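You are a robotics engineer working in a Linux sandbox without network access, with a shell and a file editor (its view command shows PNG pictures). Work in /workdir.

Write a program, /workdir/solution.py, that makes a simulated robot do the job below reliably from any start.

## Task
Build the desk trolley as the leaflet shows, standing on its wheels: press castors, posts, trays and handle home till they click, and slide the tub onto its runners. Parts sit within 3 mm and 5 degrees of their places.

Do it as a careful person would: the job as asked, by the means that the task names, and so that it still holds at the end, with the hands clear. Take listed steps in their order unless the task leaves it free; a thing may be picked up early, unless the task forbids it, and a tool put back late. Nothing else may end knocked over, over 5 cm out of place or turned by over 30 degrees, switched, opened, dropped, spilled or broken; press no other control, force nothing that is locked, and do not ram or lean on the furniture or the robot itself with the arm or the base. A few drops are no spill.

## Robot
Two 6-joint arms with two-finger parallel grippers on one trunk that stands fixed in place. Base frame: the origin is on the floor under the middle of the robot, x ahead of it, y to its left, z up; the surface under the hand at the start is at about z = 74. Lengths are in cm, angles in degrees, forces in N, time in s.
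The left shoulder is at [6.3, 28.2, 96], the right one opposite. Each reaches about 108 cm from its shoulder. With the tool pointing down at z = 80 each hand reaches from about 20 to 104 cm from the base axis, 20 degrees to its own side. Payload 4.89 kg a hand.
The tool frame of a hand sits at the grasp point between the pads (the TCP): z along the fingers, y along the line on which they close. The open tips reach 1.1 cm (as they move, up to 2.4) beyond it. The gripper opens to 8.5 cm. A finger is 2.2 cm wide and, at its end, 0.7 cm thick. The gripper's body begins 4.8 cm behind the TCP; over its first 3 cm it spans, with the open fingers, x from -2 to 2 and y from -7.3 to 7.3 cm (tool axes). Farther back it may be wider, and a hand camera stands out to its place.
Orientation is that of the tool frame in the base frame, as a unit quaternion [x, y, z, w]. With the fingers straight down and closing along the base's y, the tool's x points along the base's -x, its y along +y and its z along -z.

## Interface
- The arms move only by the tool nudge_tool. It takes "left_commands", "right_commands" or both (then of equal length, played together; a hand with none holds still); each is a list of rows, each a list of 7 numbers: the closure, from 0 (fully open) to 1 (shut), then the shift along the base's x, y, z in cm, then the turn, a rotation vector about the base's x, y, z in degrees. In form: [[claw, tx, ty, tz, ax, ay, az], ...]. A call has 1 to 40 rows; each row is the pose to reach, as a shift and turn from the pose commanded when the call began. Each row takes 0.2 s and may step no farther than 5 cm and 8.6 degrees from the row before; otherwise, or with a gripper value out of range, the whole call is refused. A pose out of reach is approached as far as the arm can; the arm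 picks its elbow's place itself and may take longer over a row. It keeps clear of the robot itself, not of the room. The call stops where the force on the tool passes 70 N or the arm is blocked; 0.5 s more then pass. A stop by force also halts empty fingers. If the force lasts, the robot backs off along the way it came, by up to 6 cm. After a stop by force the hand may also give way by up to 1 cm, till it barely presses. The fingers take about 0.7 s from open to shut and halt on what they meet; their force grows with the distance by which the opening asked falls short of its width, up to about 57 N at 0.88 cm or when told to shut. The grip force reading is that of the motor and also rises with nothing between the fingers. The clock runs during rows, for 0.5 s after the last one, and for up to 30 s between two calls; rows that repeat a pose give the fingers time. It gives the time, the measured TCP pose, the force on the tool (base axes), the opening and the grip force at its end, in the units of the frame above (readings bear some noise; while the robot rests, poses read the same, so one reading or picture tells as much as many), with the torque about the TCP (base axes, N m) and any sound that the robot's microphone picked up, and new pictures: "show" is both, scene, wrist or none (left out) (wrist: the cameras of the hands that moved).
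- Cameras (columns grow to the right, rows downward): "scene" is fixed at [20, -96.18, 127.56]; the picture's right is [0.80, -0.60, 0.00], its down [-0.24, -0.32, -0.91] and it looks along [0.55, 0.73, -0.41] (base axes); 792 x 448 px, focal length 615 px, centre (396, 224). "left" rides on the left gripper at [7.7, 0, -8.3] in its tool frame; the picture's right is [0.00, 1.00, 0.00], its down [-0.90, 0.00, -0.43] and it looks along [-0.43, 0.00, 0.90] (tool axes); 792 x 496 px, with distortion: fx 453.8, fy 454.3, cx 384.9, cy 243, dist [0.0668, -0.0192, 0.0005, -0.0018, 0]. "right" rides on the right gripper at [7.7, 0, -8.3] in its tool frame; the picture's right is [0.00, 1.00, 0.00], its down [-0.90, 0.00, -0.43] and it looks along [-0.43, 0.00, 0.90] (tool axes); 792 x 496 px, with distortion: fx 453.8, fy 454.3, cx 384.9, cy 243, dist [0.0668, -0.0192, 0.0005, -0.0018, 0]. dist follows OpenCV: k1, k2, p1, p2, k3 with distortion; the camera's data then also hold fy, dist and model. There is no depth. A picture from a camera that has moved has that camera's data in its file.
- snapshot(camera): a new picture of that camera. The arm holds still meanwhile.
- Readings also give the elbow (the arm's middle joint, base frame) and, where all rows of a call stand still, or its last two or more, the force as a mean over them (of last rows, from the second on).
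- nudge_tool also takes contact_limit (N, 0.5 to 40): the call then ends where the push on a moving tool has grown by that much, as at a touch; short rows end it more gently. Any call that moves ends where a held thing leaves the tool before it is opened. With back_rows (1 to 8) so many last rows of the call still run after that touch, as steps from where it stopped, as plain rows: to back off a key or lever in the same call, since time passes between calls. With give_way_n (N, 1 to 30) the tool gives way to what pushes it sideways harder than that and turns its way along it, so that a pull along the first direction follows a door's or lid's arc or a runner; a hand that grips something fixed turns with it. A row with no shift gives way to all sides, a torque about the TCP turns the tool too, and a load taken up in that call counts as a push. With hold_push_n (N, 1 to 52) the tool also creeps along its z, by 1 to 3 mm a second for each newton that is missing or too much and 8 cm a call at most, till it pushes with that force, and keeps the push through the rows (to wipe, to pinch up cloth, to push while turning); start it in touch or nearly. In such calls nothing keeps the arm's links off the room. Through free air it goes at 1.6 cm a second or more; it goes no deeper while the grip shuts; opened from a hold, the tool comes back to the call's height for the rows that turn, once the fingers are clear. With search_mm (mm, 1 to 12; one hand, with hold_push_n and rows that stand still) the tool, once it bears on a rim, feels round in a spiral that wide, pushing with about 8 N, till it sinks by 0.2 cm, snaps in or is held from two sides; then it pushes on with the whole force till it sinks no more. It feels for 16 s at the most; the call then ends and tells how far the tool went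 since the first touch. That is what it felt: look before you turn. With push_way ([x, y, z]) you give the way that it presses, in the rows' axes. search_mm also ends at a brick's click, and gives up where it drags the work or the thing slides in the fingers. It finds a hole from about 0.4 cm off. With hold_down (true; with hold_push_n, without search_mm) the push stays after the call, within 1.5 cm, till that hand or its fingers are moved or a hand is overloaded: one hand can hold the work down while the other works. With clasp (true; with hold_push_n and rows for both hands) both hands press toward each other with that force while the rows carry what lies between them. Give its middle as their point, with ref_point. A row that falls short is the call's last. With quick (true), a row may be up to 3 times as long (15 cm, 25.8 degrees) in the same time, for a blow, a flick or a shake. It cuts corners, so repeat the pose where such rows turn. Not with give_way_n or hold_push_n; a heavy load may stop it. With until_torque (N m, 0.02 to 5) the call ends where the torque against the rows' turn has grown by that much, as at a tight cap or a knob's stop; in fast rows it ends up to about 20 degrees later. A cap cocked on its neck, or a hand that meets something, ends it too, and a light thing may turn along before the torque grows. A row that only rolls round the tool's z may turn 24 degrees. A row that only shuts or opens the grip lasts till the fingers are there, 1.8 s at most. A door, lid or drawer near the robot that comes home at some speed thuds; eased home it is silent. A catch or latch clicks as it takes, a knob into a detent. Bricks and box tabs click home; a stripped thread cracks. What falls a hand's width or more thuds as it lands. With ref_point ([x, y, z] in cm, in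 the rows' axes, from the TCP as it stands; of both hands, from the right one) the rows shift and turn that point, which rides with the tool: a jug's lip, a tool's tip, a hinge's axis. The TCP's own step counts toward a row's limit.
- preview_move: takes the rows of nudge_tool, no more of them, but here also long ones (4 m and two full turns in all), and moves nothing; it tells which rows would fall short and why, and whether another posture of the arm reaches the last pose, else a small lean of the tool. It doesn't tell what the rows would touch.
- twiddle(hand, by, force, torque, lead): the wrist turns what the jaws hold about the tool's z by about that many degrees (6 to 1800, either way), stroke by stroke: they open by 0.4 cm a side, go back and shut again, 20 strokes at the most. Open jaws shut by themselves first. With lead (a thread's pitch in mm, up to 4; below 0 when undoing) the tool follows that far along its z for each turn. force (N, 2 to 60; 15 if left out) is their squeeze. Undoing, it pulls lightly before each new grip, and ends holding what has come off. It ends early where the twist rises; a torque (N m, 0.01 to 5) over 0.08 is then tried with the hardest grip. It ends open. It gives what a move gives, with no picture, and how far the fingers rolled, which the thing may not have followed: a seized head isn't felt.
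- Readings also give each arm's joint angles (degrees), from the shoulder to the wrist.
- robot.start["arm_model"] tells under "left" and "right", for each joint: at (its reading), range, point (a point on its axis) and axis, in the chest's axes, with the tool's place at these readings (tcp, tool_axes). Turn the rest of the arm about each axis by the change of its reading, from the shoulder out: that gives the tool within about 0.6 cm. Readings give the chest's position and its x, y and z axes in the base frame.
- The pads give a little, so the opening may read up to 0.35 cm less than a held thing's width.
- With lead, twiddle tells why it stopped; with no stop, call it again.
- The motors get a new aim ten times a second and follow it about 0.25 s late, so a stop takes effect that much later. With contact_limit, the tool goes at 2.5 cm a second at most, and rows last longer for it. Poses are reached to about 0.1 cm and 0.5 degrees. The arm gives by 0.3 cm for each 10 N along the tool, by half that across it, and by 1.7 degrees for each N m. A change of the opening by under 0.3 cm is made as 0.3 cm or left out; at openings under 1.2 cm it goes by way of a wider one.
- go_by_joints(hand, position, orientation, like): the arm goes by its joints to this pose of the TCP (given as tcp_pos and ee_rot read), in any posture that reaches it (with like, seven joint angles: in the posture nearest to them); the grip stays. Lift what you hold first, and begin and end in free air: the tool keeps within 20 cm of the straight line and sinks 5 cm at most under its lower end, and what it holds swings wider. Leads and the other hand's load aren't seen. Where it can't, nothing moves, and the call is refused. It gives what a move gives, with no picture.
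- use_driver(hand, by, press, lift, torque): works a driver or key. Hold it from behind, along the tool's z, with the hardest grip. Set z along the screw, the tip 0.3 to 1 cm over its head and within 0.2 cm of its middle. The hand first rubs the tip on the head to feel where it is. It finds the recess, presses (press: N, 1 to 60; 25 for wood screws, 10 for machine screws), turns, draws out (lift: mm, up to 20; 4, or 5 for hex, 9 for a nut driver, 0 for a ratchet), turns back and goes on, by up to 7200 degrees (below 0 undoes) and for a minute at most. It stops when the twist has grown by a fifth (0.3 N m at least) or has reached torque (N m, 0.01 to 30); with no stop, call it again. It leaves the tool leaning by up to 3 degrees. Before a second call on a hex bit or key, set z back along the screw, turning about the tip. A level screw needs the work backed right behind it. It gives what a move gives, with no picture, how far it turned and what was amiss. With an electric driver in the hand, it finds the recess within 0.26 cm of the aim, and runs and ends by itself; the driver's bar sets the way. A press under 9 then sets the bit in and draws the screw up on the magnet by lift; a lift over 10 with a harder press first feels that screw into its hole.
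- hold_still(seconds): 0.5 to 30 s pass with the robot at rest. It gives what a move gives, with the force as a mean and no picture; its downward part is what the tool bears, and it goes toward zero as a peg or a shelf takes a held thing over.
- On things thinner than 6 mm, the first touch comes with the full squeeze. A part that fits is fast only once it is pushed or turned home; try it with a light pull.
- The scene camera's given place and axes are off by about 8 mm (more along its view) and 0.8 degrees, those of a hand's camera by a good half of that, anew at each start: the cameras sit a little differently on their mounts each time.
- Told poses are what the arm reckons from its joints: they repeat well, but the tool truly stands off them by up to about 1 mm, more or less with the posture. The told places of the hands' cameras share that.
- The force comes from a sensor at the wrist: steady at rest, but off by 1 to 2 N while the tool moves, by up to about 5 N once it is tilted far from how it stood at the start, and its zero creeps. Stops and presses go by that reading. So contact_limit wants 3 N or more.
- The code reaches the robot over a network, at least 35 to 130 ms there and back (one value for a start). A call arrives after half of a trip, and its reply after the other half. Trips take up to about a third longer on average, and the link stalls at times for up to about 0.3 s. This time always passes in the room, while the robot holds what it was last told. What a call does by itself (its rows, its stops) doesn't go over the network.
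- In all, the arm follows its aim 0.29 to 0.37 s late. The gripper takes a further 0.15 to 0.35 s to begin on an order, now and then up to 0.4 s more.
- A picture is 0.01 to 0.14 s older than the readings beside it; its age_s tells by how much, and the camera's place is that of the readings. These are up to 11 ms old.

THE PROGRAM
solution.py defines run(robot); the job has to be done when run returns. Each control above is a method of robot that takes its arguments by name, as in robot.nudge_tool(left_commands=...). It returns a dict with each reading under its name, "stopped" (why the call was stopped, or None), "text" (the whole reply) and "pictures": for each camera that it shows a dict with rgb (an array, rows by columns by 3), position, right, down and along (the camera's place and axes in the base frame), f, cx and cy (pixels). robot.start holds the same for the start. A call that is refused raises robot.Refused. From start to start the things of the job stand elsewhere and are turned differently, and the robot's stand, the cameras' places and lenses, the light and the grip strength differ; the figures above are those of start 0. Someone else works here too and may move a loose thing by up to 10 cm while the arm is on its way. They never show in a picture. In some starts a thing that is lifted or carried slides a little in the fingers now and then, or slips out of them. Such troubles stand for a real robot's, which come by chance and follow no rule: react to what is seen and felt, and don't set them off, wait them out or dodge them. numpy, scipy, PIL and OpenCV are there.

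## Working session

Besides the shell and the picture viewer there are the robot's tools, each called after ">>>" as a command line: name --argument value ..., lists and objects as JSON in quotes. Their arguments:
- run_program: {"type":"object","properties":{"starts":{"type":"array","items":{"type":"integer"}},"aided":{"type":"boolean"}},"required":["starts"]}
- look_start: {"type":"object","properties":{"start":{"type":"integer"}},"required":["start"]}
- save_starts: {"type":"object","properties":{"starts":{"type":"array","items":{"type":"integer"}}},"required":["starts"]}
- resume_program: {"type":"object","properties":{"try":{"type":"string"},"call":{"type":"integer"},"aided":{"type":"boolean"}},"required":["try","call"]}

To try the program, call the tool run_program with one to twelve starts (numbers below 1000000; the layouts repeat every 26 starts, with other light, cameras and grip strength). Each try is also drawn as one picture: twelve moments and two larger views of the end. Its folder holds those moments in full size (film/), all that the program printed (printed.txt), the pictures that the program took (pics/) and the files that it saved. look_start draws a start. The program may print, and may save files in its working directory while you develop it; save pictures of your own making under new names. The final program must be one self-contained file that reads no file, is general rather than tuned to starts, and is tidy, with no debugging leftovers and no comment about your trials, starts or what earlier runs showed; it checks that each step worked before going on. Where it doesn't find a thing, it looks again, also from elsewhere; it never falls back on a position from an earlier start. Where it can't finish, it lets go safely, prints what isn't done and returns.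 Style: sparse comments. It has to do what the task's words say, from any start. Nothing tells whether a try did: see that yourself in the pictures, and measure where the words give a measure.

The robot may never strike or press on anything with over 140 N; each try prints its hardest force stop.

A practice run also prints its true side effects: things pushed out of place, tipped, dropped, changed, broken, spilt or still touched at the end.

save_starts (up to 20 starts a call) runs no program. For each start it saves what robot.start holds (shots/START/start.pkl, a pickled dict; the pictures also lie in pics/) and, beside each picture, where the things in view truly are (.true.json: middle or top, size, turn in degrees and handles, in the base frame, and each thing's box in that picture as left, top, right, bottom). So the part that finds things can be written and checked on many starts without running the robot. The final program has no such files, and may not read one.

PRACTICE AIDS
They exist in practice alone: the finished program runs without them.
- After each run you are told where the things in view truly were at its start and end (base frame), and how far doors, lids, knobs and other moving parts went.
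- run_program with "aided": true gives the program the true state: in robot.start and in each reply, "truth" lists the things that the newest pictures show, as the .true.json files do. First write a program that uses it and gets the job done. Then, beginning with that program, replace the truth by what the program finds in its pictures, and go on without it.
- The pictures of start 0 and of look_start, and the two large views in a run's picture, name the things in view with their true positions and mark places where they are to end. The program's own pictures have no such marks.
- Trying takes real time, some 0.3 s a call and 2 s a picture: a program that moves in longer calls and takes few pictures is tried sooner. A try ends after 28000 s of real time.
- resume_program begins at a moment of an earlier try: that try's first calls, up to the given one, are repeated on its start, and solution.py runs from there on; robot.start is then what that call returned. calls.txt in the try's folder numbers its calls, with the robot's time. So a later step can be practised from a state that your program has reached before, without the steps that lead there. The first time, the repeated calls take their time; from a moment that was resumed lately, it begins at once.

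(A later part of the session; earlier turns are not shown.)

View /workdir/runs/080_start409/film.png

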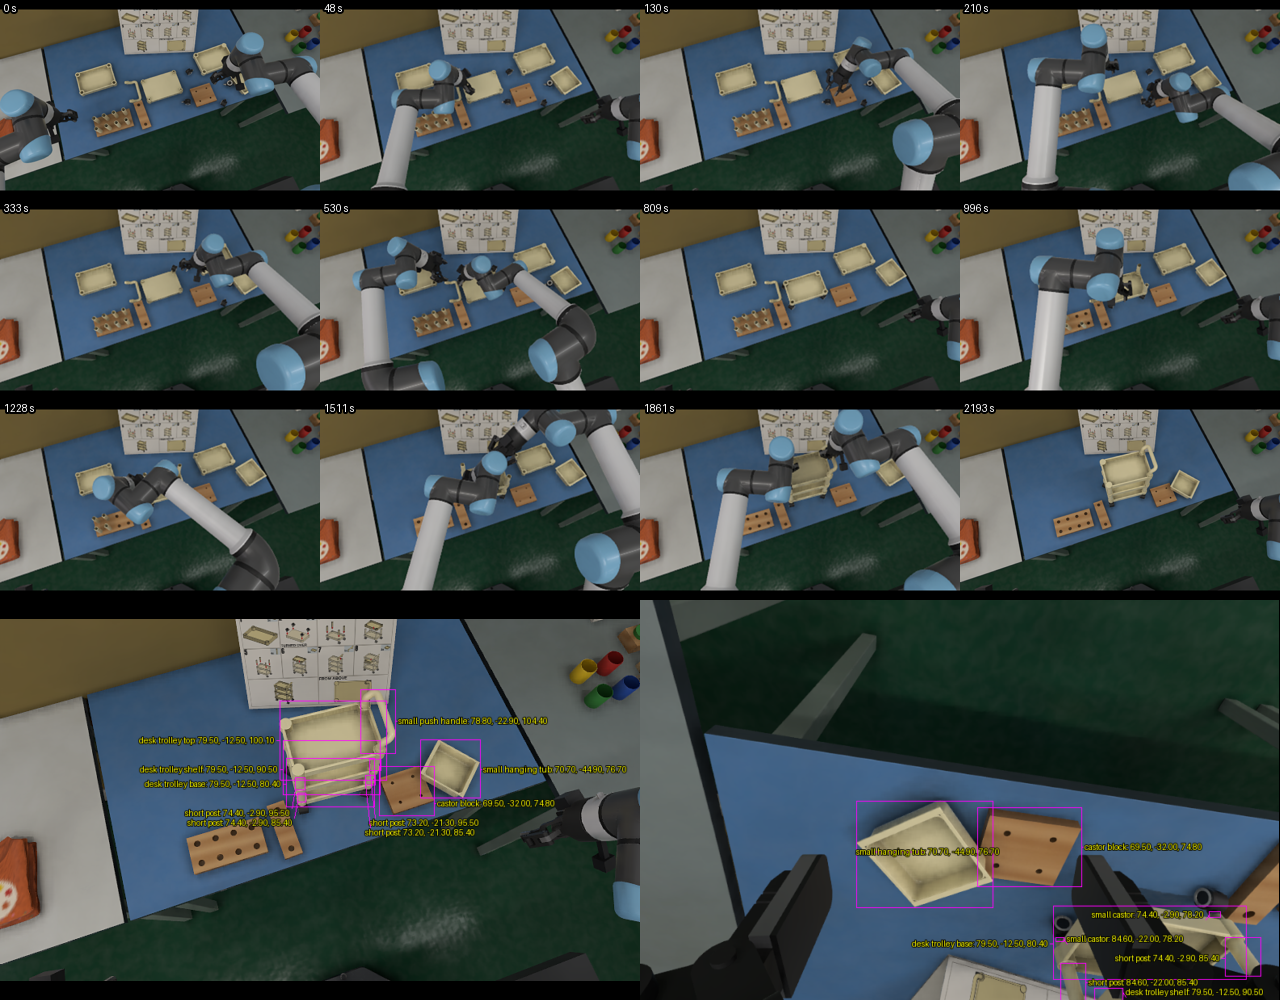

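```bash
cd /workdir && ls src dev && wc -l src/*.py
```

```text
dev:
b.sh
drop.py
drop2.py
e1.py
e10.py
e11.py
e11b.py
e12.py
e13.py
e14.py
e15.py
e16.py
e17.py
e18.py
e19.py
e2.py
e3.py
e30.py
e31.py
e4.py
e40.py
e41.py
e42.py
e44.py
e5.py
e6.py
e7.py
e8.py
e9.py
ed.py
r.sh
rec.py
s1.py
s2.py
s3.py
s4.py
s5.py
xb.sh
xlib.py
xm.py

src:
a_geom.py
b_shape.py
c_kin.py
d_vision.py
e_parts.py
f_robot.py
g_find.py
h_look.py
i_grasp.py
j_job.py
   120 src/a_geom.py
   148 src/b_shape.py
    91 src/c_kin.py
   310 src/d_vision.py
   157 src/e_parts.py
   299 src/f_robot.py
   415 src/g_find.py
   273 src/h_look.py
   365 src/i_grasp.py
   674 src/j_job.py
  2852 total
```

```bash
cd /workdir && cat src/a_geom.py src/b_shape.py src/e_parts.py
```

```text
"""Builds the desk trolley: castors, posts, shelf, posts, top, handle, tub."""
import collections
import contextlib
import copy
import functools
import heapq
import itertools
import math

import cv2
import numpy as np
from scipy.ndimage import gaussian_filter, maximum_filter1d
from scipy.spatial.transform import Rotation

HANDS = ("left", "right")
X, Y, Z = np.eye(3)
DOWN = np.diag([-1.0, 1.0, -1.0])
MIRROR = np.diag([1.0, -1.0, 1.0])
TABLE = 74.0


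class Trouble(Exception):
    """A step could not be done."""


# ---------------------------------------------------------------- geometry

def unit(v):
    v = np.asarray(v, float)
    return v / np.maximum(np.linalg.norm(v, axis=-1, keepdims=True), 1e-12)


def turn(axis, degrees):
    return cv2.Rodrigues(unit(axis) * np.radians(degrees))[0]


def turn_vector(R):
    return np.degrees(Rotation.from_matrix(R).as_rotvec())


def angle(a, b):
    return np.degrees(np.arccos(np.clip(unit(a) @ unit(b), -1, 1)))


def heading(v):
    return np.degrees(np.arctan2(v[1], v[0]))


def wrap(degrees, period=360):
    return (degrees + period / 2) % period - period / 2


def pose(R=None, p=(0, 0, 0)):
    T = np.eye(4)
    T[:3, 3] = p
    if R is not None:
        T[:3, :3] = R
    return T


def flat(x, y, z, yaw):
    return pose(turn(Z, yaw), (x, y, z))


def inv(T):
    return pose(T[:3, :3].T, -T[:3, :3].T @ T[:3, 3])


def apply(T, P):
    return np.asarray(P, float) @ T[:3, :3].T + T[:3, 3]


def shifted(T, d):
    return pose(T[:3, :3], T[:3, 3] + d)


def swung(T, R, about):
    return pose(R @ T[:3, :3], R @ (T[:3, 3] - about) + about)


def frame(z, y):
    """Axes with the given z, and y as near as can be to the given one."""
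    z = unit(z)
    x = unit(np.cross(y, z))
    return np.column_stack([x, np.cross(z, x), z])


def across(axis):
    return frame(axis, X if abs(unit(axis)[0]) < 0.8 else Y)


def align(a, b):
    """The least turn that takes direction a to b."""
    axis = np.cross(unit(a), unit(b))
    return turn(axis if np.linalg.norm(axis) > 1e-9 else across(a)[:, 0], angle(a, b))


def apart(A, B):
    cos = (np.trace(A[:3, :3].T @ B[:3, :3]) - 1) / 2
    return np.linalg.norm(A[:3, 3] - B[:3, 3]), np.degrees(np.arccos(np.clip(cos, -1, 1)))


def distinct(poses, most, far, bent):
    """The first poses that are shifted or turned from each other by more than so much."""
    chosen = []
    for T in poses:
        if all((np.array(apart(T, other)) > (far, bent)).any() for other in chosen):
            chosen.append(T)
        if len(chosen) >= most:
            break
    return chosen


def straight(A, B, step):
    """Poses from after A up to B."""
    far, bent = apart(A, B)
    swing = np.radians(turn_vector(B[:3, :3] @ A[:3, :3].T))
    n = int(max(1, np.ceil(far / step), np.ceil(bent / 3)))
    return [pose(cv2.Rodrigues(t * swing)[0] @ A[:3, :3], A[:3, 3] + t * (B[:3, 3] - A[:3, 3]))
            for t in np.arange(1, n + 1) / n]

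# ---------------------------------------------------------------- shapes

def portions(counts):
    """For items cut into so many pieces: each piece's item, and its middle from 0 to 1."""
    counts = counts.astype(int)
    k = np.repeat(np.arange(len(counts)), counts)
    return k, ((np.arange(len(k)) - (np.cumsum(counts) - counts)[k] + 0.5) / counts[k])[:, None]


class Shape:
    """A union of boxes and rods, with the edges that a camera sees of it."""

    def __init__(self):
        self.boxes, self.rods, self.lines, self.rings, self.tubes = [], [], [], [], []

    def box(self, lo, hi, edges=1.0):
        lo, hi = np.minimum(lo, hi).astype(float), np.maximum(lo, hi).astype(float)
        self.boxes.append(((lo + hi) / 2, (hi - lo) / 2))
        corners = np.array(list(itertools.product(*zip(lo, hi))))
        if edges:
            for i, j in itertools.combinations(range(8), 2):
                if i ^ j in (1, 2, 4):
                    self.line(corners[i], corners[j], edges)
        return self

    def rod(self, a, b, r, edges=1.0, caps=(1.0, 1.0), r_end=None):
        a, b = np.array(a, float), np.array(b, float)
        r_end = r if r_end is None else r_end
        self.rods.append((a, b, min(r, r_end)))
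        if edges:
            self.tubes.append((a, b, r, r_end, edges, np.zeros(3)))
        for centre, radius, weight in ((a, r, caps[0]), (b, r_end, caps[1])):
            if weight:
                self.ring(centre, b - a, radius, weight)
        return self

    def rounded(self, a, b, inward, r, weight=1.0, crease=0.2):
        """An edge from a to b that is rounded off; inward is the sum of its faces' inward normals."""
        self.tubes.append((a + r * inward, b + r * inward, r, r, weight, inward))
        return self.line(a + 0.3 * r * inward, b + 0.3 * r * inward, crease) if crease else self

    def line(self, a, b, weight=1.0):
        self.lines.append((np.array(a, float), np.array(b, float), weight))
        return self

    def ring(self, centre, axis, r, weight=1.0):
        self.rings.append((np.array(centre, float), across(axis), r, weight))
        return self

    def add(self, other, by):
        self.boxes += [(centre + by, half) for centre, half in other.boxes]
        self.rings += [(centre + by, *rest) for centre, *rest in other.rings]
        for kind in ("rods", "lines", "tubes"):
            getattr(self, kind).extend((a + by, b + by, *rest) for a, b, *rest in getattr(other, kind))
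        return self

    def bounds(self, R=np.eye(3)):
        ends = [R @ centre + k * np.abs(R) @ half for centre, half in self.boxes for k in (-1, 1)]
        for a, b, r in self.rods:
            ends += [R @ p + k * r * np.sqrt(1.0001 - (R @ unit(b - a)) ** 2) for p in (a, b) for k in (-1, 1)]
        return np.min(ends, 0), np.max(ends, 0)

    def middle(self):
        return np.mean(self.bounds(), 0)

    def balls(self, least=0.3):
        """Rows of x, y, z, radius that together fill the shape."""
        found = []
        for centre, half in self.boxes:
            r = max(half.min(), least)
            inner = np.maximum(half - r, 0)
            grid = [np.linspace(-h, h, 1 + int(np.ceil(1.3 * h / r))) for h in inner]
            found += [(*(centre + p), r) for p in itertools.product(*grid)]
        for a, b, r in self.rods:
            length = np.linalg.norm(b - a)
            inner = max(length / 2 - 0.7 * r, 0)
            found += [(*((a + b) / 2 + t * unit(b - a)), r)
                      for t in np.linspace(-inner, inner, 1 + int(np.ceil(2 * inner / r)))]
        return np.array(found)

    def edges(self, eye, step):
        """Points, tangents and weights of the edges that are in sight from eye."""
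        found = []
        lines = [np.array(k) for k in zip(*self.lines)] or [np.zeros((0, 3)), np.zeros((0, 3)), np.zeros(0)]
        if self.tubes:
            a, b, ra, rb, weight, inward = (np.array(k) for k in zip(*self.tubes))
            axis = unit(b - a)
            up = ((eye - a) * axis).sum(1)
            off = eye - a - axis * up[:, None]
            radius = ra + (rb - ra) * up / np.linalg.norm(b - a, axis=1)
            cos = (radius / (np.linalg.norm(off, axis=1) + 1e-9))[:, None]
            for side in (-1, 1):
                n = unit(off) * cos + side * np.cross(axis, unit(off)) * np.sqrt(np.maximum(1 - cos * cos, 0))
                new = a + ra[:, None] * n, b + rb[:, None] * n, weight
                outside = (np.abs(cos[:, 0]) < 0.95) & (((n + 0.47 * inward) * inward).sum(1) <= 0)
                lines = [np.concatenate([old, k[outside]]) for old, k in zip(lines, new)]
        a, b, weight = lines
        k, t = portions(np.maximum(1, np.linalg.norm(b - a, axis=1) / step))
        found.append((a[k] + (b - a)[k] * t, unit(b - a)[k], weight[k]))
        if self.rings:
            centre, R, r, weight = (np.array(k) for k in zip(*self.rings))
            k, t = portions(np.maximum(14, 2 * np.pi * r / step))
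            cos, sin = np.cos(2 * np.pi * t), np.sin(2 * np.pi * t)
            found.append((centre[k] + r[k, None] * (cos * R[k, :, 0] + sin * R[k, :, 1]),
                          cos * R[k, :, 1] - sin * R[k, :, 0], weight[k]))
        P, along, weight = (np.concatenate(k) for k in zip(*found))
        seen = ~self.hides(eye, P + 0.04 * unit(eye - P), -0.02)
        return P[seen], along[seen], weight[seen]

    def hides(self, eye, P, grow=0.0):
        """Whether the shape lies between eye and each point."""
        D = np.ascontiguousarray((P - eye).T) + 1e-9
        hit = np.zeros(len(P), bool)
        for centre, half in self.boxes:
            t0, t1 = (centre - half - grow - eye)[:, None] / D, (centre + half + grow - eye)[:, None] / D
            enter, leave = np.minimum(t0, t1).max(0), np.maximum(t0, t1).min(0)
            hit |= (enter < leave) & (enter < 1) & (leave > 0)
        squares = (D * D).sum(0)
        for a, b, r in self.rods:
            length, o = math.dist(a, b), eye - a
            axis = (b - a) / length
            da, oa = axis @ D + 1e-12, o @ axis
            A, B = squares - da * da + 1e-9, o @ D - oa * da
            disc = B * B - A * (o @ o - oa * oa - (r + grow) ** 2)
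            near = np.nonzero(disc > 0)[0]
            if len(near):
                A, B, da, root = A[near], B[near], da[near], np.sqrt(disc[near])
                t0, t1 = (-grow - oa) / da, (length + grow - oa) / da
                enter = np.maximum((-B - root) / A, np.minimum(t0, t1))
                leave = np.minimum((-B + root) / A, np.maximum(t0, t1))
                hit[near] |= (enter < leave) & (enter < 1) & (leave > 0)
        return hit

    def distance(self, P):
        """Signed distance of each point from the shape."""
        best = np.full(len(P), np.inf)
        parts = [np.abs(P - centre) - half for centre, half in self.boxes]
        for a, b, r in self.rods:
            length, axis = np.linalg.norm(b - a), unit(b - a)
            h = (P - a) @ axis
            radial = np.linalg.norm(P - a - h[:, None] * axis, axis=1)
            parts.append(np.column_stack([radial - r, np.abs(h - length / 2) - length / 2]))
        for q in parts:
            best = np.minimum(best, np.linalg.norm(np.maximum(q, 0), axis=1) + np.minimum(q.max(1), 0))
        return best

# ---------------------------------------------------------------- the parts

CORNERS = np.array([(9.2, 5.7, 0), (9.2, -5.7, 0), (-9.2, -5.7, 0), (-9.2, 5.7, 0)])
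WALL_X, WALL_Y, WALL, RIM, FLOOR = 10.34, 6.85, 0.64, 2.6, 0.55
STUB, RUNNER = 1.32, 1.1
STEM, WHEEL, WHEEL_WIDTH = 1.1, 1.425, 2.68
AXLE = np.array([0.885, 0, 2.34])
POST, SPIGOT, TIER = 8.55, 1.15, 10.11
WHEELS_HIGH = STUB + AXLE[2] + WHEEL
BAR = np.array([2.37, 0, 4.71])
TUB_RIM, TUB_WALL, TUB_HANGS, TUB_SAG = 3.6, 5.84, 0.55, 3.3


def tray_shape(kind):
    """A tray, open side up, from the middle of its underside."""
    s = Shape().box((0.3 - WALL_X, 0.3 - WALL_Y, 0.03), (WALL_X - 0.3, WALL_Y - 0.3, FLOOR), 0)
    for k in (-1, 1):
        for out, far, along in ((k * X, WALL_X, 4.15 * Y), (k * Y, WALL_Y, 7.65 * X)):
            foot, top = far * out, (RIM - 0.03) * Z
            s.box(foot + 0.03 * (Z - out) - 1.08 * along, foot - (WALL - 0.03) * out + top - 0.03 * Z + 1.08 * along, 0)
            for edge, inward in ((foot, Z - out), (foot + top, -Z - out), (foot + top - WALL * out, out - Z)):
                s.rounded(edge - along, edge + along, inward, 0.12)
            s.line(foot - WALL * out + FLOOR * Z - along, foot - WALL * out + FLOOR * Z + along, 0.2)
        if kind == "top":
            s.box((k * 7.1, -6.2, 0), (k * 6.8, 6.2, -RUNNER), 0.5)
            s.box((k * 6.8, -6.2, -0.8), (k * 5.98, 6.2, -RUNNER), 0.5)
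    for c in CORNERS:
        s.rod(c, c + RIM * Z, 1.43, caps=(0, 0)).ring(c, Z, 1.42).ring(c + RIM * Z, Z, 1.41)
        if kind != "top" or c[0] > 0:
            s.ring(c + RIM * Z, Z, 0.8, 3)
        if kind == "base":
            s.rod(c, c - STUB * Z, 0.82, caps=(0.3, 1)).ring(c - STUB * Z, Z, 0.384, 3)
        else:
            s.ring(c, Z, 1.0, 2)
    return s


@functools.cache
def castor_shape():
    """From the seat of its collar, with the stem toward -z."""
    s = Shape().rod(-STEM * Z, 0 * Z, 0.38, 3, (1, 0)).rod(0 * Z, 0.34 * Z, 0.735, 2)
    s.rod(0.34 * Z, 1.3 * Z, 0.69, 3, (0, 0), r_end=0.6)
    s.rod(AXLE - 1.33 * Y, AXLE + 1.33 * Y, WHEEL, caps=(1.5, 1.5))
    s.rod((0.92, -1.32, 2.22), (0.92, 1.32, 2.22), 1.52, caps=(0.3, 0.3))
    return s.ring(AXLE - 1.33 * Y, Y, 0.956, 2).ring(AXLE + 1.33 * Y, Y, 0.956, 2)


@functools.cache
def post_shape():
    """From its shoulder, with the spigot toward -z."""
    s = Shape().rod(0 * Z, POST * Z, 1.01, caps=(1, 0)).rod(-SPIGOT * Z, 0 * Z, 0.8, caps=(1, 0))
    return s.ring(POST * Z, Z, 0.98).ring(POST * Z, Z, 0.8, 2)


def about_axle(degrees):
    return swung(np.eye(4), turn(Y, degrees), AXLE)


LEG = np.array([(0, 5.7, 1.1), (0, 5.7, 2.19), (1.41, 5.7, 3.99), (2.13, 5.26, 4.53), (2.37, 4.44, 4.71)])


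@functools.cache
def handle_shape():
    """From between the seats of its collars, with the pegs toward -z, leaning toward +x."""
    s = Shape().rod(LEG[-1], LEG[-1] @ MIRROR, 0.8, caps=(0, 0))
    for leg in (LEG, LEG @ MIRROR):
        seat = leg[0] * (1, 1, 0)
        s.rod(seat, leg[0], 1.02, caps=(1, 0.5)).rod(seat - 1.13 * Z, seat, 0.8, caps=(1, 0))
        for a, b in zip(leg, leg[1:]):
            s.rod(a, b, 0.8, caps=(0, 0))
    return s


@functools.cache
def tub_shape(rim=1.0):
    """From the middle of its underside; the flanges toward +-x ride on the runners. rim weighs their edges."""
    s, top, under = Shape().box((-5.35, -5.3, 0.03), (5.35, 5.3, 0.5), 0), TUB_RIM * Z, (TUB_RIM - 0.23) * Z
    flange, mouth, body = np.array([(6.6, 6.2, 0), (5.69, 5.64, 0), (5.89, TUB_WALL, 0)])
    for k in (-1, 1):
        for out, along in ((k * X, Y), (k * Y, X)):
            s.box((flange - 0.03) * (out - along) + under + 0.02 * Z,
                  mouth * out + (flange - 0.03) * along + top - 0.02 * Z, 0)
            s.box((body - 0.03) * out - (body - 1.0) * along + 0.5 * Z, mouth * out + (body - 1.0) * along + under, 0)
            for size, z, inward, r in ((flange, top, -Z - out, 0.08), (flange, under, Z - out, 0.08),
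                                       (mouth, top, out - Z, 0.05)):
                s.rounded(size * (out - along) + z, size * (out + along) + z, inward, r, rim, 0)
            s.rounded(body * (out - 0.82 * along), body * (out + 0.82 * along), Z - out, 0.56, 2, 0)
        for out in np.array([(k, -1, 0), (k, 1, 0)]):
            s.rounded(body * out + 0.5 * Z, body * out + under, -out, 1.08, 3, 0)
            s.box((body - 1.2) * out + 0.3 * Z, (body - 0.36) * out + under, 0)
    return s


def fingertip(width):
    """How far the tips reach beyond the TCP at this opening."""
    return 2.35 - 5.7 * (1 - np.sqrt(1 - (max(width / 2 - 0.55, 0) / 5.7) ** 2))


@functools.cache
def hand_shape(width, camera=True):
    s, tip, gap = Shape(), fingertip(width), width / 2
    for k in (-1, 1):
        s.box((-1.1, k * gap, tip - 3.75), (1.1, k * (gap + 0.7), tip))
        s.box((-0.7, k * (gap + 0.5), tip - 3.75), (0.7, k * (gap + 1.35), tip - 0.6))
        s.box((-1.4, k * (gap + 0.1), tip - 5.6), (1.4, k * (gap + 2.8), tip - 3.7))
        s.rod((0, k * (gap + 2.0), tip - 4.8), (0, k * (4.9 + 0.08 * width), -7.2 - 0.25 * width), 1.2)
        s.rod((0, k * (gap + 0.9), tip - 5.0), (0, k * 1.3, -8), 1.1)
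    s.box((-2, -4.2, -10.5), (2, 4.2, -4.9)).rod(-22 * Z, -10 * Z, 4.0).box((-5.4, -1.7, -12), (-2.9, 1.7, -8.2))
    if camera:
        s.box((6.0, -1.9, -11.7), (10.1, 1.9, -7.8)).rod((3.5, 0, -12.3), (7.5, 0, -10.3), 0.9)
    return s


@functools.cache
def filling(shape, least):
    return shape.balls(least)


class Thing:
    def __init__(self, name, shape, T=None, colours=(CREAM,)):
        self.name, self.T, self.colours = name, T, colours
        self.reshape(shape)

    def reshape(self, shape):
        self.shape, self.bounds = shape, shape.bounds()
        self.crate = Shape().box(*self.bounds, 0)

    @property
    def balls(self):
        return filling(self.shape, 0.5)

    @property
    def core(self):
        return filling(self.shape, 0.8)[:, :3]

    @property
    def body(self):
        return self.shape, self.T

    @property
    def middle(self):
        return apply(self.T, (self.bounds[0] + self.bounds[1]) / 2)

    def corners(self, grow=0.0):
        return apply(self.T, list(itertools.product(*zip(self.bounds[0] - grow, self.bounds[1] + grow))))

    def fit(self, spread, **more):
        return Fit(self.shape, self.T, spread, self.colours, **more)

    def distance(self, P, within=np.inf):
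        """Signed distances; those beyond within are only bounded from below."""
        P = apply(inv(self.T), P)
        d = np.maximum(self.bounds[0] - P, P - self.bounds[1]).max(-1)
        near = d < within
        if near.any():
            d[near] = self.shape.distance(P[near])
        return d
```

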